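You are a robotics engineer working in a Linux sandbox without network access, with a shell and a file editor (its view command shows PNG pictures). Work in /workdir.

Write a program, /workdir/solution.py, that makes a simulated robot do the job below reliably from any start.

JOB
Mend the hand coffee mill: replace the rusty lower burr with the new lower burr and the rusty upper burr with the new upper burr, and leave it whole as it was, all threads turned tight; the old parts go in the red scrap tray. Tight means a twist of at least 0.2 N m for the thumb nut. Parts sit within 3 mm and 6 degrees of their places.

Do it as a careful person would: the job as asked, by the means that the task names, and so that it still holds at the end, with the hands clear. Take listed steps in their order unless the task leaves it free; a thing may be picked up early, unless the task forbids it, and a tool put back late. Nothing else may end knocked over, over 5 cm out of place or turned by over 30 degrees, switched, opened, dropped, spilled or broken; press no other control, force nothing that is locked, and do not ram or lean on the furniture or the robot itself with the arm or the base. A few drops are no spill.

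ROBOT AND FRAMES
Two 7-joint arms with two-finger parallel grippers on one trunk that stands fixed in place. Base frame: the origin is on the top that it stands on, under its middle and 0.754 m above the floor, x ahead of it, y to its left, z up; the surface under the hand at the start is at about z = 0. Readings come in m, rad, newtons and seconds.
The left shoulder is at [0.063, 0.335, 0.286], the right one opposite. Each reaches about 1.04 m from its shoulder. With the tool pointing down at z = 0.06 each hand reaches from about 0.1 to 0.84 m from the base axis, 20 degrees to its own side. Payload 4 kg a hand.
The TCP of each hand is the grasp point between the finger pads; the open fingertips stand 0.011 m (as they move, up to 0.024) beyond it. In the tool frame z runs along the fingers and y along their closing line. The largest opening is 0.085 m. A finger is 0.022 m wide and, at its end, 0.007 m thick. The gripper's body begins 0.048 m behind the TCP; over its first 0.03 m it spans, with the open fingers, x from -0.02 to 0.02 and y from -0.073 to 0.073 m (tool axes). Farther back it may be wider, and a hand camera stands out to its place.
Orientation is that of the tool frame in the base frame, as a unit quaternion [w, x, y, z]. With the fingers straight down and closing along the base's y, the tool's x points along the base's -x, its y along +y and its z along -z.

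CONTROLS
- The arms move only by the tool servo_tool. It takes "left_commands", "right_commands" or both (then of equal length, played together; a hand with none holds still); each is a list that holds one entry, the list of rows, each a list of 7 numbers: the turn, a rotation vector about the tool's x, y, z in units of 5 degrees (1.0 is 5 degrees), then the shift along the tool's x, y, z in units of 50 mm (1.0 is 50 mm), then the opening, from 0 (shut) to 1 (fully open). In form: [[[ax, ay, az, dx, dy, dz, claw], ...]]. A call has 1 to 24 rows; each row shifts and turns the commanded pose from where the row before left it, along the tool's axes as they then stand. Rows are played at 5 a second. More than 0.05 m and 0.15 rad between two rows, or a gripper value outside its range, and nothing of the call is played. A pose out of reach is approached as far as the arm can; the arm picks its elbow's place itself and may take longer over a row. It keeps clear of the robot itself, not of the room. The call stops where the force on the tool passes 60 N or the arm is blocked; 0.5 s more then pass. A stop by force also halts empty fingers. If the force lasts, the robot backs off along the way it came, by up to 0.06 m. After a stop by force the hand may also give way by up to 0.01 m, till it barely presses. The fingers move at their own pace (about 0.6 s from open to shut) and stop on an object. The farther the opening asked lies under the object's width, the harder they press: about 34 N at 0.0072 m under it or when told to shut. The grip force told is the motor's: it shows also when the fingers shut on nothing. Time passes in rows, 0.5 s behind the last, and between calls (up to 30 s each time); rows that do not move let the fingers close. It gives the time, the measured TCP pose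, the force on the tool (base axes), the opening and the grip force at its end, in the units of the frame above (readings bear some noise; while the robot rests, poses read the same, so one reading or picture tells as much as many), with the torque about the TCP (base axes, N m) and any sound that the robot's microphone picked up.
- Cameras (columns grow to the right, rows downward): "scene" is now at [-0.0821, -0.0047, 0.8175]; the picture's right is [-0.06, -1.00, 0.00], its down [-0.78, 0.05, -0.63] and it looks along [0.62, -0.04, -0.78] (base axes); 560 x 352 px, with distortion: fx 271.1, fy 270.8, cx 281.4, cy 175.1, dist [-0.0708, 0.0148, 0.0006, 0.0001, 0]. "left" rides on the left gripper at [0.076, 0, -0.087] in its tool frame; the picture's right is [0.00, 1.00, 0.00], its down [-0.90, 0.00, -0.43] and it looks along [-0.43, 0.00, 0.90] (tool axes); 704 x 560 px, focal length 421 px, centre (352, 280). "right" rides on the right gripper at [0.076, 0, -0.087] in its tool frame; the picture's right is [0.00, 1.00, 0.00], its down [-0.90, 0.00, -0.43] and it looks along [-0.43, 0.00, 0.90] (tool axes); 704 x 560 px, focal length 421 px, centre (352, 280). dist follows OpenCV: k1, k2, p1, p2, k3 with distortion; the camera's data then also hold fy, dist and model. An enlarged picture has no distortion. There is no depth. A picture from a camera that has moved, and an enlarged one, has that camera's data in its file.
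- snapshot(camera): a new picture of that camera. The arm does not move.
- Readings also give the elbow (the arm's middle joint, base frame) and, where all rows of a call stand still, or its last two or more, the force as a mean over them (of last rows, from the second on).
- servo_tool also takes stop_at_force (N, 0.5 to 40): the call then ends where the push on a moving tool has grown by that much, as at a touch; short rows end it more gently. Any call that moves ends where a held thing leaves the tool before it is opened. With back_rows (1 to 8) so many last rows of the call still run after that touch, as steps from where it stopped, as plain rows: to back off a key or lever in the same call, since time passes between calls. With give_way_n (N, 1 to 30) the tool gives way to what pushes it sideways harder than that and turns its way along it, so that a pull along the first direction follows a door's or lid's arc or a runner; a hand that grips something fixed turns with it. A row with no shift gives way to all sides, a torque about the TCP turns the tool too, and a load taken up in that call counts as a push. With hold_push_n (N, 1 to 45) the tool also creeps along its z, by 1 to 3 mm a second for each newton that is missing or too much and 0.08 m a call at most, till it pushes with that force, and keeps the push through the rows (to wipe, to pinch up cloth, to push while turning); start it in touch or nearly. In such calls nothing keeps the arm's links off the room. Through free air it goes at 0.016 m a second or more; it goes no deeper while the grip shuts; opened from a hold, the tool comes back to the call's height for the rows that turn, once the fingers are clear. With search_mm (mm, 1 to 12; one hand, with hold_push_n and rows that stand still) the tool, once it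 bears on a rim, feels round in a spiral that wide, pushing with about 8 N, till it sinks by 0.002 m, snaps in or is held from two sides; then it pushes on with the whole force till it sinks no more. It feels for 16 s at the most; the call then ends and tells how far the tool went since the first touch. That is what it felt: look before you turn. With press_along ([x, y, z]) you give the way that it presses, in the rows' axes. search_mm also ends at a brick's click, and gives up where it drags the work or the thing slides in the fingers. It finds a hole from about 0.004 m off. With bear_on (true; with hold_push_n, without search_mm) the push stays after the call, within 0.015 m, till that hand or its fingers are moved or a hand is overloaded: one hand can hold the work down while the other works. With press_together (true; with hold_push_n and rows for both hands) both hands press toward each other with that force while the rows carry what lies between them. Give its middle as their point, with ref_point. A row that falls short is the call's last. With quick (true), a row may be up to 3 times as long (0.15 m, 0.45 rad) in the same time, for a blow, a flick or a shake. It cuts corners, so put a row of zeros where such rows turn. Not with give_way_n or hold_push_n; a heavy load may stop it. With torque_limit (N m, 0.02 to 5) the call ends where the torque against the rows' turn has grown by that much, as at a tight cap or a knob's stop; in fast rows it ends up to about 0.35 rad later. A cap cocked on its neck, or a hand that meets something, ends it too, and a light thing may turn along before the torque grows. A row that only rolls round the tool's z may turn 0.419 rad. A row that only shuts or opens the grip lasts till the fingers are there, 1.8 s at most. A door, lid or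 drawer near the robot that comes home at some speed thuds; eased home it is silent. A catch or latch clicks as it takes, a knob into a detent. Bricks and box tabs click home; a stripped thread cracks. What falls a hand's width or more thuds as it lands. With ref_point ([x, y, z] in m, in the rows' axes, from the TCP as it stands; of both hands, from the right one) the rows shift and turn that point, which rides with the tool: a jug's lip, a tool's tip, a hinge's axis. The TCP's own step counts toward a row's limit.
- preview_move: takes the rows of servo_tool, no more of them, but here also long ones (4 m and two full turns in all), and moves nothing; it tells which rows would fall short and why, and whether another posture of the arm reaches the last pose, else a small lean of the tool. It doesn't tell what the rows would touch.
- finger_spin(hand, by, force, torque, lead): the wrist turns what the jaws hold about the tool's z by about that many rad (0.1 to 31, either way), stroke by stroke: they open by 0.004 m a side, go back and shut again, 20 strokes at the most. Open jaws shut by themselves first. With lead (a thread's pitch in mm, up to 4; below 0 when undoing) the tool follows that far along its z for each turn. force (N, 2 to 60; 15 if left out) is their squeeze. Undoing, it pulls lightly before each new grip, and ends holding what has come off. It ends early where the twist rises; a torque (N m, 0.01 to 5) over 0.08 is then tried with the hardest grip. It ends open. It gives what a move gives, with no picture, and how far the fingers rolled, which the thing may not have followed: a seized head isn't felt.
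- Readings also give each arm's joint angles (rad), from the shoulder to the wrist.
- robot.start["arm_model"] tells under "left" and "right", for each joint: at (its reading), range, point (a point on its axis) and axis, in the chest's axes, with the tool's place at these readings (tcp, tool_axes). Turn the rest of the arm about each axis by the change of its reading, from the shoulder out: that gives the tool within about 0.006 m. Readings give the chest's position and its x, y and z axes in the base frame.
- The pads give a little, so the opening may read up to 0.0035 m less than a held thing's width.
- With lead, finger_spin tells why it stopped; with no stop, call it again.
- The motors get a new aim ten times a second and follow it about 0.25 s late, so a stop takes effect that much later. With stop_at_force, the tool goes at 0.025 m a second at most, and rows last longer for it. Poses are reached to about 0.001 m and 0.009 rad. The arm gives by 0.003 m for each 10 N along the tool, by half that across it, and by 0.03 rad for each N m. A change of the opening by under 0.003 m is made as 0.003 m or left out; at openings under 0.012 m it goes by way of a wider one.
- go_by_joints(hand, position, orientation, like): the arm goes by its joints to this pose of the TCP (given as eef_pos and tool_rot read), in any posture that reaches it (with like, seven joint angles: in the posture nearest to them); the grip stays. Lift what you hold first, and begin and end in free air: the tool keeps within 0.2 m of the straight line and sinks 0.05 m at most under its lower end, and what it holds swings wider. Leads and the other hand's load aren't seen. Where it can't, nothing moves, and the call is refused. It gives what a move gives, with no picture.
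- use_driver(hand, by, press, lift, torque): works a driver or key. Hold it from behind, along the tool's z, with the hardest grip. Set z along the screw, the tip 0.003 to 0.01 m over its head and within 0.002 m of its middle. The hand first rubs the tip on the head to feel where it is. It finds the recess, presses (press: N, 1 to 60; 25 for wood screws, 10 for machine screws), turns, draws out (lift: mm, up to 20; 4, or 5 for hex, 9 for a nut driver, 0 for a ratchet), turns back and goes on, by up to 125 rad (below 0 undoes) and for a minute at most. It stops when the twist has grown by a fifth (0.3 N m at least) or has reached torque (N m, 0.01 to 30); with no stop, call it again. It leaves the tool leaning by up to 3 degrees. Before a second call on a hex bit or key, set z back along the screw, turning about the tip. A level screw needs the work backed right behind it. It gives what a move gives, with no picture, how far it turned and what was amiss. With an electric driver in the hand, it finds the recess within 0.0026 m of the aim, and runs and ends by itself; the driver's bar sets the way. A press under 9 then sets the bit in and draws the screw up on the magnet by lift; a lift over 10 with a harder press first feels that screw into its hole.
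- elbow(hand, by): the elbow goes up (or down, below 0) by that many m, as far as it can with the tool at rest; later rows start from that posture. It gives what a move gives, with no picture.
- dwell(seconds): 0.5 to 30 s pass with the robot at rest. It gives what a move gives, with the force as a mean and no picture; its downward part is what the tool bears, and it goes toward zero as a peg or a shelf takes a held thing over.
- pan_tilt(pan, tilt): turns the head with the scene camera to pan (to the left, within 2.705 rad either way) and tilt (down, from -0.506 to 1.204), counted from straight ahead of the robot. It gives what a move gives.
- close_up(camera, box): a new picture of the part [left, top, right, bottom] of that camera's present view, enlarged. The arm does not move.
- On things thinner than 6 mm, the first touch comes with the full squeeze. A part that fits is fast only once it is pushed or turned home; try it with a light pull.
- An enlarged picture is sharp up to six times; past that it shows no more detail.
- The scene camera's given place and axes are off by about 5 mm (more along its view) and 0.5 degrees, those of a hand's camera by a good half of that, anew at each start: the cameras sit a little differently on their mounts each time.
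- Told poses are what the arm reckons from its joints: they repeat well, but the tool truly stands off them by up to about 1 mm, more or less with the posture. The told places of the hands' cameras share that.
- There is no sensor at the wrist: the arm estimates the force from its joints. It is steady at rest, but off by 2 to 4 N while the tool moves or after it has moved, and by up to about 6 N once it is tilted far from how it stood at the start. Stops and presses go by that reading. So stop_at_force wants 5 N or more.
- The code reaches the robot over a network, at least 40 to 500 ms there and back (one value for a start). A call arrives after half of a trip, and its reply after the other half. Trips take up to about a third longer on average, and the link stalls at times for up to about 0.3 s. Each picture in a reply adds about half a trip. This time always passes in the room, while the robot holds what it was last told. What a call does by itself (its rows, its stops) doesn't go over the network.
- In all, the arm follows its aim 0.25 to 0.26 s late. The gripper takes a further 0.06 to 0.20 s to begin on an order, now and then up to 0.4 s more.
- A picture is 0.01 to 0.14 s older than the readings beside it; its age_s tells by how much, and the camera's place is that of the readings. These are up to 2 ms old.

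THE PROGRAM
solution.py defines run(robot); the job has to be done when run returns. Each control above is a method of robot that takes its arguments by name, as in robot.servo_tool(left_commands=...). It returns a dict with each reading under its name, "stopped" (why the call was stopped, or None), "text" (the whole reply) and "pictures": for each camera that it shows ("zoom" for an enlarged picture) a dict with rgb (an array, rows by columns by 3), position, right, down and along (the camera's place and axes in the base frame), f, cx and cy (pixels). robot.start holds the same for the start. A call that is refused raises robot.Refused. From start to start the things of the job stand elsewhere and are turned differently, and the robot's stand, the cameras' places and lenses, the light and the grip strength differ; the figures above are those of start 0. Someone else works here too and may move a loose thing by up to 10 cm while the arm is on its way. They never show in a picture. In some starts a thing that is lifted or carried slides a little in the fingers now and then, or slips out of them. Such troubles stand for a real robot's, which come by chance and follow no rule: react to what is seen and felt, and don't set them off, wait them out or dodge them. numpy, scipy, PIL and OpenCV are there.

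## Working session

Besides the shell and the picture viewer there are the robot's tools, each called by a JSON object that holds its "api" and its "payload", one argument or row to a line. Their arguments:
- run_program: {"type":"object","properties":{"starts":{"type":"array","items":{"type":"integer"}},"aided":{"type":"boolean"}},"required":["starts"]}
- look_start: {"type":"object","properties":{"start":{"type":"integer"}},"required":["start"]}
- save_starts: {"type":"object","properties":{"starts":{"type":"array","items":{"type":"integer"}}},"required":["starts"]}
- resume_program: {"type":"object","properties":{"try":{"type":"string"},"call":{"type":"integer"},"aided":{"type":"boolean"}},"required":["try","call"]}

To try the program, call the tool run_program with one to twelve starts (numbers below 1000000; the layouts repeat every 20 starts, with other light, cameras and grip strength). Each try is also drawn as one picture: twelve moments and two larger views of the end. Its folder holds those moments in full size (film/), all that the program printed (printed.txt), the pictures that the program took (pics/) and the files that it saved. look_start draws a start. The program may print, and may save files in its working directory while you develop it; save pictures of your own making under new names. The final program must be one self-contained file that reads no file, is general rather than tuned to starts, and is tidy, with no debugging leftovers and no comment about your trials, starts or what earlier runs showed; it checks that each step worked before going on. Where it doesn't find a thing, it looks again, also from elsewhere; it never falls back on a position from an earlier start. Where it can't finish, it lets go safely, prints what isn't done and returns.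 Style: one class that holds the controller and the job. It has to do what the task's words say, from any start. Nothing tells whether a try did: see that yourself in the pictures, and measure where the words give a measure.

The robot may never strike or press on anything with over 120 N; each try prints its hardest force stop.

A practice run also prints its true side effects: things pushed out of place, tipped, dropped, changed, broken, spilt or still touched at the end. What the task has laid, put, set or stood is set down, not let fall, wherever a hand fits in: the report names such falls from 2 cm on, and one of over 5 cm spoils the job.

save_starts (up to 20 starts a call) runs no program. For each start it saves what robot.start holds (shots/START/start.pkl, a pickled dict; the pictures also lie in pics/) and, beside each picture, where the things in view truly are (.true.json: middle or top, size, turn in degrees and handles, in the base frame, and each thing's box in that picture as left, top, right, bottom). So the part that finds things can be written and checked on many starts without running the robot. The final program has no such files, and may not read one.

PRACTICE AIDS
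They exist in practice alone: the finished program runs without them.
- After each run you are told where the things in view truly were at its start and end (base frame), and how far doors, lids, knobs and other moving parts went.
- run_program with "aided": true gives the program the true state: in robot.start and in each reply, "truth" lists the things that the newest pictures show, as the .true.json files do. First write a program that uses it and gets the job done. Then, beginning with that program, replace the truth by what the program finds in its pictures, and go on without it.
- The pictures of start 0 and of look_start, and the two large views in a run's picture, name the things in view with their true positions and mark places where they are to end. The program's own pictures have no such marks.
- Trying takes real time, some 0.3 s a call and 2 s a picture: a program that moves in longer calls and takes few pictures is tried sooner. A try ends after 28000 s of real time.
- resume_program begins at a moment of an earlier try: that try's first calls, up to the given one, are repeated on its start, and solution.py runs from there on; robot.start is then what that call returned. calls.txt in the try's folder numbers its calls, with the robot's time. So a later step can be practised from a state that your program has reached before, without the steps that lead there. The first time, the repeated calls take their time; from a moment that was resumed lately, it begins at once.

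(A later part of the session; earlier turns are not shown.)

```bash
cd /workdir && wc -l dev/core.py && sed -n 1,420p dev/core.py
```

```text
1202 dev/core.py
"""Mend a hand coffee mill: take it apart, swap both burrs and build it up again.

All parts sit on one upright shaft. Burrs and housing are held with the hand
tilted, so that the shaft passes in front of the palm. Things are found by
fitting their edges to the pictures of the hand cameras.

Poses are 4 x 4 matrices in the base frame; lengths are in m, angles in degrees.
A thing's origin is the middle of its foot (for the crank: of its hub).
"""
from types import SimpleNamespace

import cv2
import numpy as np
from numpy.linalg import inv, norm
from scipy.ndimage import gaussian_filter1d
from scipy.spatial import ConvexHull, Delaunay, cKDTree
from scipy.spatial.transform import Rotation

MM = 0.001
UP = np.array([0.0, 0.0, 1.0])
FULL_OPENING = 0.085


def shift(x=0.0, y=0.0, z=0.0):
    pose = np.eye(4)
    pose[:3, 3] = x, y, z
    return pose


def turn(x=0.0, y=0.0, z=0.0):
    pose = np.eye(4)
    pose[:3, :3] = Rotation.from_rotvec([x, y, z], degrees=True).as_matrix()
    return pose


def turn_of(pose):
    return Rotation.from_matrix(pose[:3, :3]).as_rotvec(degrees=True)


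def yaw_of(pose):
    return np.degrees(np.arctan2(-pose[0, 1], pose[1, 1]))


def lean_of(pose):
    return np.degrees(np.arccos(np.clip(pose[2, 2], -1, 1)))


def wrap(angle):
    return (angle + 180) % 360 - 180


def apply(pose, points):
    return points @ pose[:3, :3].T + pose[:3, 3]


def nudge(pose, by, angles=(0, 0, 0)):
    """Shift a pose and turn it about its own origin, both in base axes."""
    return shift(*(pose[:3, 3] + by)) @ turn(*angles) @ shift(*-pose[:3, 3]) @ pose


def attitude(heading, tilt):
    """Tool with its camera toward the heading, the fingers tilted that way."""
    return turn(z=heading) @ turn(y=-tilt) @ turn(x=180)


def ring(radius, z, count=48, wall=0, x=0):
    """Points, tangents and facing of a round edge, given in mm.

    A top edge faces up; one at the foot of a wall faces out (1) or in (-1).
    """
    angles = np.linspace(0, 2 * np.pi, count, endpoint=False)
    out = np.column_stack([np.cos(angles), np.sin(angles), np.zeros(count)])
    facing = wall * out if wall else np.tile(UP, (count, 1))
    return np.stack([(radius * out + [x, 0, z]) * MM, np.cross(UP, out), facing], 1)


def line(start, end, count=20, wall=0):
    """The same for a straight edge; the outside lies to its right."""
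    along = np.subtract(end, start) / norm(np.subtract(end, start))
    facing = wall * np.cross(along, UP) if wall else UP
    return np.array([[p * MM, along, facing] for p in np.linspace(start, end, count)])


def oblong(x, y, z, count=20, wall=0):
    """The same for an oblong with these half sides, less its corners."""
    u, v = x - 9, y - 9
    return np.vstack([line((s * u, s * y, z), (-s * u, s * y, z), count, wall) for s in (-1, 1)]
                     + [line((s * x, -s * v, z), (s * x, s * v, z), count, wall) for s in (-1, 1)])


def lathe(*profile, x=0):
    """Corners of a round, convex piece with these radii at these heights, in mm."""
    return np.vstack([ring(radius, z, 32, x=x)[:, 0] for radius, z in profile])


def creases(hull):
    """Points along the edges of a convex piece, with the tangent and both faces' normals."""
    for face, neighbours in enumerate(hull.neighbors):
        for other in neighbours[neighbours > face]:
            a, b = hull.points[np.intersect1d(hull.simplices[face], hull.simplices[other])]
            for point in np.linspace(a, b, 3 + int(norm(b - a) / 0.003))[1:-1]:
                yield point, (b - a) / norm(b - a), *hull.equations[[face, other], :3]


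def fingertip(opening):
    """How far the fingers reach beyond the TCP."""
    return np.sqrt(0.0571 ** 2 - (opening / 2 - 0.0055) ** 2) - 0.0328


def shape(edges, face=None, bulk=(), sag=0, tilt=0, tcp=(0, 0, 0), **more):
    """An upright thing's edges, points of its own colour and points the hand must avoid."""
    sagging = turn(y=-sag)[:3, :3].T
    return SimpleNamespace(
        edges=np.vstack(edges) @ sagging, face=np.vstack(face or edges)[:, 0] @ sagging,
        bulk=np.vstack([*edges, *bulk])[:, 0] @ sagging, sag=sag,
        grip=shift(*np.multiply(tcp, MM)) @ attitude(0, tilt), lean=0, lying=np.eye(4), hulls=(),
        **{"yaws": (0,), "snug": 0, "midway": 90, **more})


def varied(kind, **changes):
    return SimpleNamespace(**{**vars(kind), **changes})


def fallen(part, lean=0, pinch=(0, 0, 0), width=0, depth=0, tilt=-40, side=0):
    """The shape of a part that lies with its top leaning toward x, and how it is then gripped."""
    lying = turn(y=lean) @ turn(z=side)
    corners = apply(lying, np.vstack(part.pieces))
    low, high = corners.min(0), corners.max(0)
    lying = shift(*-(low + high)[:2] / 2, -low[2]) @ lying
    hulls = [ConvexHull(apply(lying, piece)) for piece in part.pieces]
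    edges = [np.array(list(creases(hull))) for hull in hulls]
    face = 0.8 * edges[0][:, 0] + 0.2 * edges[0][:, 0].mean(0)
    return varied(
        part, lean=lean, lying=lying, hulls=hulls, edges=np.vstack(edges), foot=0.01,
        face=face[::len(face) // 24], bulk=np.vstack([hull.points for hull in hulls]),
        yaws=range(0, 360, 15) if lean % 180 or len(part.yaws) > 1 else (0,),
        grip=(shift(*apply(lying, np.multiply(pinch, MM))) @ attitude(0, tilt)
              @ shift(z=depth * MM - fingertip(width * MM))),
        width=width * MM, opening=min(width * MM + 0.014, FULL_OPENING))


# seat: height of a part's foot over the mill's foot; foot: radius it stands on;
# sag: how it tips when loose; tilt, tcp, width, opening: how it is gripped;
# aside: how far from the mill it waits; back: how far it is held back to see past it;
# snug: how much its measured place tells about the shaft's;
# pieces: its convex solids, the first of its colour; rests: other ways it can lie.
LOWER_BURR = shape(
    [ring(27.9, 12.3, 72), ring(28, 0, wall=1), ring(5.5, 12, 32), ring(5.5, 0, 16, -1)],
    [ring(23, 12, 16), ring(13, 12, 8)], colour="steel", seat=0.104, foot=0.027, snug=0.4,
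    tilt=50, tcp=(-6.5, 0, 23), width=0.055, opening=0.074, aside=0.17, back=0.14,
    pieces=[lathe((28, 0), (28, 12.3)), lathe((5.5, 0), (5.5, 12.3))],
    rests=[(90, (0, 0, 17.5), 55, 11), (180, (0, 0, -5), 55, 11)])
UPPER_BURR = shape(
    [ring(28, 12, 72), ring(28, 1, wall=1), ring(13, 22, 24), ring(5.5, 22, 32)],
    [ring(23, 12, 16), ring(10, 22, 8)], colour="steel", seat=0.117, foot=0.027, snug=0.4,
    tilt=50, tcp=(-6.5, 0, 23), width=0.055, opening=0.074, aside=0.17, back=0.14,
    pieces=[lathe((28, 0), (28, 12)), lathe((13, 12), (13, 22)), lathe((5.5, 0), (5.5, 22))],
    rests=[(90, (0, 0, 17.5), 55, 11), (180, (0, 0, 0), 55, 11)])
HOUSING = shape(
    [ring(27, 70), ring(20.7, 70), ring(39, 44), ring(39, 0, wall=1)],
    [ring(34, 48, 16), ring(24, 70, 8)], colour="iron", seat=0.092, foot=0.039,
    tilt=50, tcp=(-6.5, 0, 76.5), width=0.054, opening=0.076, aside=0.28, back=0.14,
    pieces=[lathe((39, 0), (39, 44), (27, 53.5)), lathe((27, 50), (27, 70)),
            lathe((20.7, 50), (20.7, 70)), lathe((35, 0), (35, 9))],
    rests=[(90, (0, 0, 33), 78, 7), (180, (0, 0, 22), 78, 8)])
HOPPER = shape(
    [ring(44.9, 54, 72), ring(41.9, 54, 72), ring(44.9, 38, 24, 1)],
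    [ring(42, 54, 16), ring(30, 54, 8)], colour="brass", seat=0.152, foot=0.02,
    tcp=(0, -42.8, 65), width=0.0045, opening=0.016, aside=0.15, back=0.04,
    pieces=[lathe((18, 10), (45, 36), (45, 54)), lathe((18, 0), (18, 11)),
            lathe((42, 50), (42, 54))],
    rests=[(54, (0, -42.8, 51), 4.5, 5, -25), (180, (0, 0, -1), 36, 5)])
CRANK_ARM = shape(
    [line((-15, side, 11.5), (-66, side, 11.5), 40) for side in (-7, 7)],
    bulk=[ring(13, 44, 12, x=-83)])
CRANK = shape(
    [ring(9, 14, 32), ring(4.35, 14, 32), ring(9, 0, 16, 1), CRANK_ARM.edges],
    [ring(6.5, 14, 8), line((-14, 0, 12), (-60, 0, 12), 10)], [ring(13, 44, 12, x=-83)],
    colour="iron", seat=0.212, foot=0.009, snug=0.8, sag=2, yaws=range(0, 360, 8),
    tcp=(-21, 0, 26.5), width=0.014, opening=0.036, aside=0.28, back=0,
    pieces=[np.array([(x, side * y, z) for x in (-6, -87.5) for side in (-1, 1)
                      for y, z in ((6, 4), (7, 5), (7, 11), (6, 12))]) * MM,
            lathe((9, 0), (9, 14)), lathe((7, 18), (13, 24.5), (13, 41), (9.5, 44), x=-82.5)],
    rests=[*((80, (-83, 0, 32), 26, 6.5, -25, side) for side in (-90, 90)),
           (180, (-45, 0, 8), 14, 6, 0)], midway=135)
NUT = shape(
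    [ring(14.2, 16, 64), ring(14.2, 5, 64, 1)], [ring(11, 17, 12), ring(5, 18, 6)],
    colour="brass", seat=0.226, foot=0.0075, snug=0.8,
    tcp=(0, 0, 27.5), width=0.028, opening=0.042, aside=0.11, back=0,
    pieces=[lathe((14.2, 5), (14.2, 15), (11, 18)), lathe((8, 0), (8, 6))],
    rests=[(90, (0, 0, 14), 28, 7), (180, (0, 0, 5), 28, 6.5)])
TRAY = shape(
    [oblong(75, 45, 25, wall=-1), oblong(75, 45, 1.5, wall=1), oblong(72, 42, 25, 10, 1)],
    [oblong(69, 39, 26, 6)], colour="red", foot=0.045, yaws=range(0, 180, 6))
BASE = shape(
    [ring(49.8, 92, 64), ring(34.2, 97.5, 48)], [ring(44, 92, 24)],
    [ring(88, 88), ring(106, 12), ring(5, 238, 4)], colour="iron", seat=0.0, snug=0.2)
BOARD = shape([oblong(120, 340, 0, 60)])

SHAPES = {
    "base": BASE, "rusty lower burr": varied(LOWER_BURR, colour="rust"),
    "rusty upper burr": varied(UPPER_BURR, colour="rust"),
    "housing": HOUSING, "hopper": HOPPER, "crank": CRANK, "thumb nut": NUT,
    "new lower burr": LOWER_BURR, "new upper burr": UPPER_BURR, "tray": TRAY}
MILL = list(SHAPES)[:7]

STEPS = [
    ("right", "thumb nut", "bench"), ("right", "crank", "bench"),
    ("left", "hopper", "bench"), ("left", "housing", "bench"),
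    ("left", "rusty upper burr", "tray"), ("left", "rusty lower burr", "tray"),
    ("right", "new lower burr", "mill"), ("right", "new upper burr", "mill"),
    ("left", "housing", "mill"), ("left", "hopper", "mill"),
    ("right", "crank", "mill"), ("right", "thumb nut", "mill")]

SIDE = {"left": 1, "right": -1}
OTHER = {"left": "right", "right": "left"}
HEADING = {"left": -90, "right": 70}
SHOULDER = np.array([0.063, 0.335, 0.286])
UPPER_ARM, FOREARM, WRIST_TO_TCP = 0.42, 0.314, 0.306
BOARD_TOP = 0.012
BOARD_HALF = np.array([0.12, 0.34])
TRAY_FLOOR = 0.004
SHAFT_SHOULDER = 0.224
SHAFT_TOP = 0.25
THREAD_PITCH = 0.00125
THREAD_LENGTH = 0.005
STROKE = (-110, 190)
TWISTS = (0.3, 0.4)
PLACE_TOLERANCE = 0.003
YAW_TOLERANCE = 6.0
ATTEMPTS = 8


class MillMender:
    def __init__(self, robot):
        self.robot = robot
        self.reading = robot.start
        self.held = None
        self.busy = "right"
        self.attempt = 0
        self.mishap = False
        self.upset = False
        self.aim = {hand: self.tool(hand) for hand in SIDE}
        self.opening = dict.fromkeys(SIDE, FULL_OPENING)
        self.first_view = {hand: self.view_of(hand, robot.start["pictures"][hand]) for hand in SIDE}
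        self.camera_error = {hand: np.eye(4) for hand in SIDE}
        self.shape = dict(SHAPES)
        self.place = {name: "mill" if name in MILL else "bench" for name in SHAPES}
        self.pose = {name: shift(z=BOARD_TOP + SHAPES[name].seat) for name in MILL}
        self.board = None
        self.crank_yaw = None
        self.nut_gap = 0.0
        self.height_doubt = 0.005
        self.last_view = None

    # ---------------------------------------------------------------- moving

    def tool(self, hand):
        w, x, y, z = self.reading[hand + "_tool_rot"]
        pose = shift(*self.reading[hand + "_eef_pos"])
        pose[:3, :3] = Rotation.from_quat([x, y, z, w]).as_matrix()
        return pose

    def width(self, hand):
        return self.reading[hand + "_gripper_width"]

    @staticmethod
    def from_shoulder(hand, point):
        return point - SHOULDER * (1, SIDE[hand], 1)

    def bearing(self, hand, tool):
        x, y, _ = self.from_shoulder(hand, tool[:3, 3])
        return np.degrees(np.arctan2(y, x))

    def heading(self, hand, tool):
        """The tool's heading, counted within the range of the wrist."""
        middle = self.bearing(hand, tool)
        return middle + wrap(yaw_of(tool) + 180 - middle)

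    def path(self, hand, start, goal, step, turn_step=7.5):
        """Poses on the way to the goal, turning the way that the wrist can."""
        swivel = self.heading(hand, goal) - self.heading(hand, start)
        swing = turn_of(inv(turn(z=swivel) @ start) @ goal)
        way = goal[:3, 3] - start[:3, 3]
        count = 1 + int(max(norm(way) / step, np.hypot(swivel, norm(swing)) / turn_step))
        return [nudge(start, k * way, (0, 0, k * swivel)) @ turn(*k * swing)
                for k in np.arange(1, count + 1) / count]

    def play(self, hand, poses, **options):
        """Lead the tool through the poses; tell whether it got to the last one."""
        claw = min(1.0, self.opening[hand] / FULL_OPENING)
        steps = [inv(a) @ b for a, b in zip([self.aim[hand], *poses], poses)]
        rows = np.round([[*turn_of(s) / 5, *s[:3, 3] / 0.05, claw] for s in steps], 6)
        for first in range(0, len(rows), 24):
            commands = {hand + "_commands": [rows[first:first + 24].tolist()]}
            self.reading = self.robot.servo_tool(**commands, **options)
            through = not self.reading["stopped"] and "out of reach" not in self.reading["text"]
            if not through:
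                break
        self.aim[hand] = poses[-1] if through else self.tool(hand)
        self.follow_held(hand)
        return through

    def follow_held(self, hand):
        """Keep track of the part in the fingers and notice when it is gone."""
        self.busy = hand
        if not self.held or self.held.hand != hand:
            return
        name = self.held.name
        self.pose[name] = self.tool(hand) @ self.held.pose
        if ("left the tool" in (self.reading["stopped"] or "")
                or self.width(hand) < 0.2 * self.shape[name].width):
            self.note_release()
            raise RuntimeError(f"the {name} slipped out of the fingers")

    def move(self, hand, goal):
        """Move in a straight line through free air."""
        if not self.play(hand, self.path(hand, self.aim[hand], goal, 0.03 if self.held else 0.045)):
            raise RuntimeError(f"the {hand} hand did not get where it should")

    def swing(self, hand, goal):
        """Move by the joints, in short stretches, keeping the elbow up."""
        side = SIDE[hand]
        upright = max(goal[2, 2], self.aim[hand][2, 2]) < -0.99
        for pose in self.path(hand, self.aim[hand], goal, 0.45, 360 if upright else 45):
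            bearing = np.radians(self.bearing(hand, pose))
            wrist = np.radians(self.heading(hand, pose)) - bearing
            self.reading = self.robot.go_by_joints(
                hand=hand, position=pose[:3, 3].tolist(),
                orientation=np.roll(Rotation.from_matrix(pose[:3, :3]).as_quat(), 1).tolist(),
                like=[-side * bearing, 0.4, 0, 1.5, 0, 1.2, -side * wrist])
            self.aim[hand] = self.tool(hand) if self.reading["stopped"] else pose
            self.follow_held(hand)
            if self.reading["stopped"]:
                raise RuntimeError(f"the {hand} hand did not get where it should")

    def raised(self, hand, tool):
        """The tool lifted clear of the bench, and set more upright where the arm needs that."""
        high = shift(z=max(0, self.safe_height() - tool[2, 3])) @ tool
        upright = shift(*high[:3, 3]) @ attitude(self.heading(hand, tool), 0)
        return min([high, *self.path(hand, high, upright, 1)], key=lambda p: self.strain(hand, p))

    def travel(self, hand, goal):
        """Go up, across over everything on the bench, and down to the goal."""
        start = self.aim[hand]
        turning = norm(turn_of(inv(start) @ goal)) > 18
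        if turning or norm((goal - start)[:2, 3]) > 0.03:
            if start[2, 3] < self.safe_height() - 0.003:
                self.move(hand, self.raised(hand, start))
            across = self.move if self.held and not turning else self.swing
            across(hand, self.raised(hand, goal))
        if not np.allclose(self.aim[hand], goal, atol=1e-4):
            self.move(hand, goal)

    def safe_height(self):
        hanging = 0.035
        if self.held:
            hanging = max(hanging, (self.aim[self.held.hand] - self.pose[self.held.name])[2, 3])
        return SHAFT_TOP + 0.025 + hanging

    def feel(self, hand, by, ledges=(), force=7):
        """Move straight up or down until something resists; tell whether nothing did.

        The hand slows down at the ledges, the distances where a touch is likely.
        """
        start, gone, poses = self.aim[hand], 0.0, []
        while not poses or gone < abs(by):
            slow = any(abs(gone - abs(ledge)) < 0.008 for ledge in ledges)
            gone = min(abs(by), gone + (0.0015 if slow else 0.005))
            poses.append(shift(z=np.sign(by) * gone) @ start)
        free = self.play(hand, poses, stop_at_force=force)
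        if "on the row's line" in self.reading["text"]:
            self.aim[hand] = shift(z=(self.tool(hand) - start)[2, 3]) @ start
        return free

    def roll(self, hand, angle, pitch=0.0, **options):
        """Turn the tool about its own axis, following a thread of that pitch."""
        angles = np.linspace(0, angle, 2 + int(abs(angle) / 23))[1:]
        poses = [self.aim[hand] @ turn(z=a) @ shift(z=pitch * a / 360) for a in angles]
        return self.play(hand, poses, **options)

    def fingers(self, hand, opening):
        self.opening[hand] = opening
        self.play(hand, [self.aim[hand]])

    def stand_by(self, hand):
        """Take a hand out of the other one's way."""
        goal = shift(0.45, 0.37 * SIDE[hand], 0.36) @ attitude(-60 * SIDE[hand], 25)
        if norm((goal - self.aim[hand])[:3, 3]) > 0.02:
            self.travel(hand, goal)

    @staticmethod
    def hand_boxes(opening):
        """Low and high corners of boxes round fingers, palm, camera and wrist."""
        half, tip = opening / 2, fingertip(opening)
        finger = np.array([
            [(-0.011, half, tip - 0.038), (0.011, half + 0.007, tip)],
            [(-0.008, half, tip - 0.042), (0.008, half + 0.014, tip - 0.006)],
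            [(-0.018, half - 0.001, tip - 0.075), (0.018, half + 0.034, tip - 0.041)]])
        boxes = np.sort([
            *finger, *finger * [1, -1, 1],
            [(-0.02, -0.07, -0.09), (0.02, 0.07, -0.048)],
            [(-0.056, -0.04, -0.15), (0.04, 0.04, -0.083)],
            [(0.06, -0.025, -0.125), (0.098, 0.025, -0.095)],
            [(-0.05, -0.05, -0.36), (0.05, 0.05, -0.15)]], axis=1)
        return boxes[:, 0], boxes[:, 1]

    # ---------------------------------------------------------------- seeing

    def view_of(self, hand, picture):
        told = shift(*picture["position"])
        axes = np.column_stack([picture[key] for key in ("right", "down", "along")])
        told[:3, :3] = Rotation.from_matrix(axes).as_matrix()
        image = np.log(cv2.GaussianBlur(np.float32(picture["rgb"]), (0, 0), 0.7) + 10)
        return SimpleNamespace(
            hand=hand, image=image, told=told, tool=self.tool(hand), opening=self.width(hand),
            focus=picture["f"], centre=np.array([picture["cx"], picture["cy"]]) - 0.5,
            load=self.bulk(self.held.name) if self.held else None)

    def camera(self, view):
```

```bash
cd /workdir && sed -n 420,820p dev/core.py
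```

```text
    def camera(self, view):
        return view.told @ self.camera_error[view.hand]

    def project(self, view, points):
        local = apply(inv(self.camera(view)), points)
        return view.centre + view.focus * local[..., :2] / np.maximum(local[..., 2:], 0.01)

    @staticmethod
    def sample(image, pixels):
        x, y = np.float32(pixels[..., 0]), np.float32(pixels[..., 1])
        return cv2.remap(image, x, y, cv2.INTER_LINEAR, borderMode=cv2.BORDER_REPLICATE)

    def snapshot(self, hand):
        return self.view_of(hand, self.robot.snapshot(camera=hand)["pictures"][hand])

    def camera_mount(self, hand):
        return inv(self.first_view[hand].tool) @ self.first_view[hand].told

    def viewpoint(self, hand, target, heading, tilt, distance):
        """The tool pose from which the camera looks at the target."""
        tool = attitude(heading, tilt)
        return shift(*target - apply(tool @ self.camera_mount(hand), distance * UP)) @ tool

    def close_up(self, hand, points, margin=0.014):
        """An enlarged picture that takes in the points."""
        now = SimpleNamespace(**vars(self.first_view[hand]))
        now.told = self.tool(hand) @ self.camera_mount(hand)
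        size = np.array(now.image.shape[1::-1])
        pixels = np.clip(self.project(now, points), 0, size)
        low, high = pixels.min(0), pixels.max(0)
        border = margin * now.focus / norm(points.mean(0) - now.told[:3, 3])
        half = size / 2 * np.clip(((high - low + 2 * border) / size).max(), 0.2, 0.9)
        middle = np.clip((low + high) / 2, half, size - half)
        box = [int(round(v)) for v in (*middle - half, *middle + half)]
        picture = self.robot.close_up(camera=hand, box=box)["pictures"]["zoom"]
        self.last_view = self.view_of(hand, picture)
        return self.last_view

    def in_sight(self, view, points):
        """Which points lie in the picture and are not hidden by the fingers or their load."""
        pixels = self.project(view, points)
        inside = ((pixels > 4) & (pixels < np.array(view.image.shape[1::-1]) - 5)).all(1)
        if view.load is not None:
            inside &= Delaunay(self.project(view, view.load)).find_simplex(pixels) < 0
        eye = (inv(view.tool) @ self.camera(view))[:3, 3]
        rays = apply(inv(view.tool), points)[:, None] - eye + 1e-9
        low, high = (corners[:6] - eye for corners in self.hand_boxes(view.opening))
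        a, b = (low - 0.001) / rays, (high + 0.001) / rays
        enter, leave = np.minimum(a, b).max(2), np.maximum(a, b).min(2)
        return inside & ~((enter < leave) & (enter < 1) & (leave > 0)).any(1)

    @staticmethod
    def showing(kind, eye):
        """The edge points of a shape that it shows to an eye at that place in its frame."""
        rays = kind.edges[:, 0] - eye
        front = np.einsum("nij,nj->ni", kind.edges[:, 2:], rays) < 0
        sharp = (kind.edges[:, 2] * kind.edges[:, -1]).sum(1) < 0.65
        seen = front.any(1) & (sharp | ~front.all(1)) if kind.hulls else front[:, 0]
        for hull in kind.hulls:
            closing = rays[seen] @ hull.equations[:, :3].T
            meeting = -(hull.equations @ [*eye, 1] + 0.3 * MM) / (closing + 1e-12)
            enter = np.where(closing < 0, meeting, 0).max(1)
            seen[seen.copy()] = enter > np.where(closing > 0, meeting, 1).min(1, initial=1)
        return kind.edges[seen]

    def edges_near(self, view, kind, pose, band):
        """Look across each visible edge point for the four strongest picture edges.

        Gives how each point moves across its edge with the pose, and the
        distances (in m at the thing) and strengths of those picture edges.
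        """
        edges = self.showing(kind, (inv(pose) @ self.camera(view))[:3, 3])
        points, tangents = apply(pose, edges[:, 0]), edges[:, 1] @ pose[:3, :3].T
        seen = self.in_sight(view, points)
        if seen.sum() < 12:
            return np.zeros((0, 6)), np.zeros((0, 4)), np.zeros((0, 4)), np.zeros(0)
        points, tangents = points[seen], tangents[seen]
        pixel = apply(inv(self.camera(view)), points)[:, 2].mean() / view.focus
        pixels = self.project(view, points)
        along = self.project(view, points + 1e-4 * tangents) - pixels
        along /= norm(along, axis=1, keepdims=True)
        across = along[:, ::-1] * [1, -1]
        motions = [*np.eye(3), *(np.cross(np.radians(a), points - pose[:3, 3]) for a in np.eye(3))]
        slopes = np.column_stack([
            ((self.project(view, points + 1e-4 * m) - pixels) * across).sum(1) for m in motions])
        span = int(band / pixel) + 5
        scan = pixels[:, None] + np.arange(-span, span + 1)[:, None] * across[:, None]
        profile = np.mean([self.sample(view.image, scan + k * along[:, None])
                           for k in (-3, -1.5, 0, 1.5, 3)], axis=0)
        change = norm(gaussian_filter1d(profile, 0.8, axis=1, order=1), axis=2)
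        before, here, after = change[:, :-2], change[:, 1:-1], change[:, 2:]
        peaks = np.where((here > before) & (here >= after), here, 0)
        fine = np.clip((after - before) / (2 * (2 * here - before - after) + 1e-9), -0.5, 0.5)
        best = np.argsort(-peaks, axis=1)[:, :4]
        offsets = best + 1 - span + np.take_along_axis(fine, best, 1)
        height = np.take_along_axis(peaks, best, 1)
        strength = height ** 2 / (height ** 2 + max(0.015, 3 * np.percentile(change, 30)) ** 2)
        slack = np.full(len(points), max(0.9 * pixel, 0.3 * MM))
        return slopes * 1e4 * pixel, offsets * pixel, strength, slack

    def fit(self, views, kind, guess, slide=0.005, rise=0.0003, lean=0.2, spin=0.0):
        """Fit a shape to pictures, within the given doubt about its pose.

        Gives the pose and the share of its edges that the pictures bear out.
        """
        doubt = np.array([slide, slide, rise, lean, lean, spin])
        random = np.random.default_rng(0)
        total, pose = np.zeros(6), guess
        for band in (1.6 * slide, 0.5 * slide, 0.15 * slide):
            found = [self.edges_near(view, kind, pose, max(band, MM)) for view in views]
            slopes, offsets, strength, slack = (np.concatenate(part) for part in zip(*found))
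            if len(slopes) < 20:
                return guess, 0.0
            slack = np.maximum(slack, 0.06 * band)[:, None]
            slopes, offsets = slopes * doubt / slack, offsets / slack
            odds = strength.ravel().astype(float) ** 2 + 1e-9
            draws = random.choice(odds.size, (400, 5), p=odds / odds.sum())
            steps = self.solve(slopes[draws // 4], offsets.ravel()[draws], 1.0, total)
            steps[0] = 0
            for keep in (20, 10, 5, 3, 1, 1):
                misses = offsets - (steps @ slopes.T)[:, :, None]
                match = strength * np.exp(-misses ** 2 / 2)
                merit = match.max(2).mean(1) - 0.006 * ((total + steps) ** 2).sum(1)
                match = match[np.argsort(-merit)[:keep]]
                targets = offsets[np.arange(len(offsets)), match.argmax(2)]
                steps = self.solve(slopes[None], targets, 0.3 * match.max(2)[:, :, None], total)
            total = total + steps[0]
            pose = nudge(guess, (total * doubt)[:3], (total * doubt)[3:])
        return pose, float(match.max(2).mean())

    @staticmethod
    def solve(slopes, targets, weights, so_far):
        """Many weighted least-squares steps at once, each drawn toward the first guess."""
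        weighted = np.swapaxes(slopes * weights, 1, 2)
        return np.linalg.solve(weighted @ slopes + np.eye(6),
                               weighted @ targets[:, :, None] - so_far[:, None])[:, :, 0]

    @staticmethod
    def colour_mask(view, colour):
        red, green, blue = np.moveaxis(view.image, 2, 0)
        grey = np.abs(red - blue) < 0.3
        light = green - np.percentile(green, 65)
        return np.float32({
            "steel": grey & (light > -0.5), "iron": grey & (light < -0.25),
            "brass": (green - blue > 0.55) & (red - green < 0.5),
            "rust": (red - green > 0.27) & (np.abs(green - blue - 0.4) < 0.17) & (light < -0.2),
            "red": (red - green > 0.55) & (green - blue < 0.2)}[colour])

    def spots(self, view, kind, level, count=4):
        """Poses at that level where the picture has a patch of the shape's colour and size."""
        mask = self.colour_mask(view, kind.colour)
        rows, columns = np.nonzero(mask[::3, ::3])
        camera = self.camera(view)
        pixels = (3 * np.column_stack([columns, rows]) - view.centre) / view.focus
        rays = np.column_stack([pixels, np.ones(len(rows))]) @ camera[:3, :3].T
        rays = rays[rays[:, 2] < -0.4][:30000]
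        if not len(rays):
            return []
        depth = (level + kind.face[0, 2] - camera[2, 3]) / rays[:, 2:]
        anchors = camera[:3, 3] + depth * rays
        around = self.surroundings(kind)
        found = []
        for yaw in kind.yaws:
            face, rim = apply(turn(z=yaw), kind.face), apply(turn(z=yaw), around)
            places = anchors - face[0]
            inner, outer = (self.sample(mask, self.project(view, places[:, None] + p)).mean(1)
                            for p in (face, rim))
            merit = inner - 0.7 * outer
            for _ in range(count):
                best = places[merit.argmax()]
                if merit.max() > 0.42:
                    tied = (merit > merit.max() - 0.03) & (norm(places - best, axis=1) < 0.015)
                    found.append((merit.max(), shift(*places[tied].mean(0)) @ turn(z=yaw)))
                merit[norm(places - best, axis=1) < 0.03] = 0
        return [pose for _, pose in sorted(found, key=lambda item: -item[0])[:count]]

    @staticmethod
    def surroundings(kind):
        """Points a little outside the outline of a shape."""
        outward = ring(1, 0, 16, wall=1)[:, 2]
        return kind.bulk[(kind.bulk @ outward.T).argmax(0)] + 0.008 * outward

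    def teeth(self, view, pose):
        """How strongly the face of a burr that lies in that pose shows 24 teeth."""
        points = np.array([ring(r, 0, 240)[:, 0] for r in np.arange(18, 26.5, 0.25)])
        light = self.sample(view.image[:, :, 1], self.project(view, apply(pose, points))).mean(0)
        fine, coarse = (gaussian_filter1d(light, blur, mode="wrap") for blur in (0.8, 4))
        return float(np.median(np.ptp((fine - coarse).reshape(24, 10), axis=1)))

    def coloured(self, view, kind, pose):
        """The share of a shape's visible face that has its colour."""
        face = apply(pose, kind.face)
        pixels = self.project(view, face[self.in_sight(view, face)])
        mask = self.colour_mask(view, kind.colour)
        return self.sample(mask, pixels[None]).mean() if len(pixels) else 0.0

    # ------------------------------------------------------ where things are

    def bulk(self, name):
        return apply(self.pose[name], self.shape[name].bulk)

    def things_at(self, place):
        return [name for name in self.pose if self.place[name] == place]

    def landmark(self):
        """The part by which the mill is best measured as it now stands."""
        return next(name for name in ("hopper", "housing", "base") if self.place[name] == "mill")

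    def seat(self, name):
        """Where a part sits on the mill."""
        height = SHAPES[name].seat + (self.nut_gap if name == "thumb nut" else 0)
        return shift(*self.pose["base"][:3, 3] + height * UP)

    def off_axis(self, pose):
        return norm((pose - self.pose["base"])[:2, 3])

    def beyond_board(self, points, inset=0.0):
        """Level vectors from the board's edge, moved inward by the inset, out to the points."""
        local = apply(inv(self.board), points)[..., :2]
        half = BOARD_HALF - inset
        return (local - np.clip(local, -half, half)) @ self.board[:2, :2].T

    def over_tray(self, name, pose):
        if name == "tray" or "tray" not in self.pose:
            return False
        return (np.abs((inv(self.pose["tray"]) @ pose)[:2, 3]) < (0.056, 0.026)).all()

    def resting_poses(self, name, guess):
        """How a thing can lie about there: on the board, beside it or leaning on its edge."""
        spot, upright = shift(*guess[:2, 3]), turn(z=yaw_of(guess))
        if self.over_tray(name, guess):
            return [shift(z=self.pose["tray"][2, 3] + TRAY_FLOOR) @ spot @ upright]
        doubt, foot, poses = 0.01, self.shape[name].foot, []
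        out = self.beyond_board(guess[:3, 3], doubt)
        gap = norm(out) - doubt
        if gap < doubt:
            poses.append(shift(z=BOARD_TOP))
        if gap > foot - doubt:
            poses.append(shift())
        if -doubt < gap < foot + doubt:
            lean = np.arctan(BOARD_TOP / (0.95 * foot + np.clip(gap, 0, foot)))
            axis = np.cross(UP, [*out / norm(out), 0])
            poses.append(shift(z=foot * np.sin(lean)) @ turn(*np.degrees(lean) * axis))
        return [spot @ pose @ upright for pose in poses]

    def note_axis(self, axis, trust=1.0):
        """Move the mill, with all that sits on it, toward a measured place of its shaft."""
        by = trust * (axis - self.pose["base"][:2, 3])
        for part in self.things_at("mill"):
            self.pose[part] = shift(*by) @ self.pose[part]

    def note(self, name, pose, place):
        """Record a measured pose. What sits on the mill or in the tray moves with it."""
        self.place[name] = place
        if place == "mill":
            moved = self.off_axis(pose) > 0.004
            self.note_axis(pose[:2, 3], 1.0 if moved else SHAPES[name].snug)
            if name != "base":
                self.pose[name] = shift(*pose[:2, 3], self.seat(name)[2, 3]) @ turn(z=yaw_of(pose))
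            return
        for part in self.things_at(name):
            self.pose[part] = shift(*(pose - self.pose[name])[:3, 3]) @ self.pose[part]
        self.pose[name] = pose
        if self.over_tray(name, pose):
            self.place[name] = "tray"

    def note_release(self):
        """The held part now lies under where it left the fingers."""
        name, self.held = self.held.name, None
        pose = self.pose[name]
        if self.off_axis(pose) < 0.008:
            self.note(name, self.seat(name) @ turn(z=yaw_of(pose)), "mill")
        else:
            self.note(name, self.resting_poses(name, pose)[0], "bench")

    # --------------------------------------------------------------- finding

    def looks_like(self, view, name, kind, pose):
        """Whether a shape fitted on the bench has the colour, and a burr the teeth, it should."""
        if name.startswith("new") and kind.lean % 180 == 0:
            toothed = ("lower" in name) == (kind.lean == 0)
            top = kind.bulk[:, 2].max() if kind.lean else 0.012
            if (self.teeth(view, pose @ shift(z=top)) > 0.007) != toothed:
                return False
        return self.coloured(view, kind, pose) > 0.35

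    def recognise(self, hand, name, guess, place):
        """Take a close look at the guessed pose and note the thing if it is about there."""
        kind = SHAPES[name]
        view = self.close_up(hand, apply(guess, kind.edges[:, 0]))
        poses = [guess] if place == "mill" else self.resting_poses(name, guess)
        spin = 4.0 if len(kind.yaws) > 1 else 0.0
        fits = [self.fit([view], kind, p, 0.007, self.height_doubt, 0.2 + lean_of(p) / 8, spin)
                for p in poses]
        pose, support = max(fits, key=lambda fit: fit[1])
        if support < 0.45 or (place == "bench" and not self.looks_like(view, name, kind, pose)):
            return False
        self.note(name, pose, "mill" if place == "mill" else "bench")
        return True

    def pick_out(self, view, name, within=np.inf):
        """Find a thing in a picture of the bench, among the patches that are nothing else."""
        kind = SHAPES[name]
        place = "mill" if name == self.landmark() else "bench"
        level = BOARD_TOP + (kind.seat if place == "mill" else 0)
        for guess in self.spots(view, kind, level):
            near = norm((guess - self.pose.get(name, guess))[:2, 3]) < within
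            if self.board is not None:
                near &= norm(self.beyond_board(guess[:3, 3])) < 0.1
            if near and self.recognise(view.hand, name, guess, place):
                return True
        return False

    def review(self, view):
        """Catch up with loose things in the picture that are no longer where they were."""
        for name in self.things_at("bench"):
            kind, pose = SHAPES[name], self.pose[name]
            visible = self.in_sight(view, apply(pose, kind.face)).mean() > 0.6
            if visible and self.coloured(view, kind, pose) < 0.5:
                self.pick_out(view, name, within=0.14)

    def overviews(self, hand, *first):
        """Pictures of the bench from above, over one place after another."""
        side = SIDE[hand]
        for x, y, heading in (*first, (0.45, 0.12 * side, 0), (0.5, 0.42 * side, -90 * side),
                              (0.5, 0.1 * side, -90 * side), (0.62, 0.2 * side, 0)):
            self.travel(hand, self.viewpoint(hand, np.array([x, y, 0]), heading, 25, 0.52))
            yield self.snapshot(hand)

    def search(self, hand, *names):
        """Look over the bench till one of the things shows."""
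        for view in self.overviews(hand):
            if any(self.pick_out(view, name) for name in names):
                return view
        raise RuntimeError(f"the {names[0]} is nowhere to be seen")

    def how_it_lies(self, views, name, rests):
        """Note the way of lying that the pictures bear out best, if they bear out any."""
        found = []
        for rest in rests:
            spin = 8.0 if len(rest.yaws) > 1 else 0.0
            for pose in self.spots(views[0], rest, BOARD_TOP / 2, max(3, len(rest.yaws))):
                for slide, rise in ((0.012, 0.006), (0.003, 0.002)):
                    pose, support = self.fit(views, rest, pose, slide, rise, 4.0, spin)
                if (support > 0.45 and -0.008 < pose[2, 3] < 0.03
                        and self.in_sight(views[0], apply(pose, rest.bulk)).mean() > 0.7
                        and self.looks_like(views[0], name, rest, pose)):
                    found.append((support, rest, pose))
        if found:
            _, rest, pose = max(found, key=lambda item: item[0])
            self.shape[name] = rest if rest.lean else SHAPES[name]
            self.note(name, pose if rest.lean else pose @ rest.lying, "bench")
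        return bool(found)

    def examine(self, hand, name):
        """Find a part that may have fallen, and see from two sides which way up it lies."""
        part, last = SHAPES[name], self.bulk(name).mean(0)
        rests = [fallen(part, *rest) for rest in ((), *part.rests)]
        room = ring(1.5 * np.abs(rests[0].bulk).max() / MM, 20)[:, 0]
        for view in self.overviews(hand, (*last[:2], HEADING[hand])):
            spots = [spot[:3, 3] for rest in rests for spot in self.spots(view, rest, BOARD_TOP / 2)]
            known = [self.pose[other][:3, 3] for other in self.pose if other not in (name, "tray")]
            for spot in sorted(spots, key=lambda spot: norm(spot - last)):
                if norm(known - spot, axis=1).min() < 0.025 or norm(self.beyond_board(spot)) > 0.15:
                    continue
                known.append(spot)
                views = []
                for tilt in (25, 55):
                    self.travel(hand, self.viewpoint(hand, spot, HEADING[hand], tilt, 0.48))
                    views.append(self.close_up(hand, spot + room))
                if self.how_it_lies(views, name, rests):
                    return
        raise RuntimeError(f"the {name} is nowhere to be seen")

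    def find(self, hand, name, lookout):
        """Measure a thing from the lookout, which moves with it; search if it is not there."""
        for _ in range(4):
            if name in self.pose:
                before = self.pose[name].copy()
                self.travel(hand, lookout())
                if self.recognise(hand, name, before, self.place[name]):
                    if norm((self.pose[name] - before)[:3, 3]) < 0.008:
                        return
                    continue
                if self.pick_out(self.snapshot(hand), name):
                    continue
            self.search(hand, name, *([self.landmark()] if self.place[name] == "mill" else []))
        raise RuntimeError(f"the {name} could not be measured")

    def calibrate(self, hand, attitudes):
        """Learn how the camera sits on the hand by measuring the hopper from several sides."""
        slopes, places = [], []
        for heading, tilt in attitudes:
            self.find(hand, "hopper", lambda: self.viewpoint(
                hand, self.bulk("hopper").mean(0), heading, tilt, 0.2 + 0.0007 * tilt))
            view = self.last_view
            pose, _ = self.fit([view], HOPPER, self.pose["hopper"], rise=0.01)
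            rim = apply(pose, HOPPER.face).mean(0)
            axes, ray = view.told[:3, :3], apply(inv(view.told), rim)
            slopes.append(np.column_stack([
                -axes, axes @ np.cross(np.eye(3), np.radians(ray)), np.eye(3)[:, :2]]))
```

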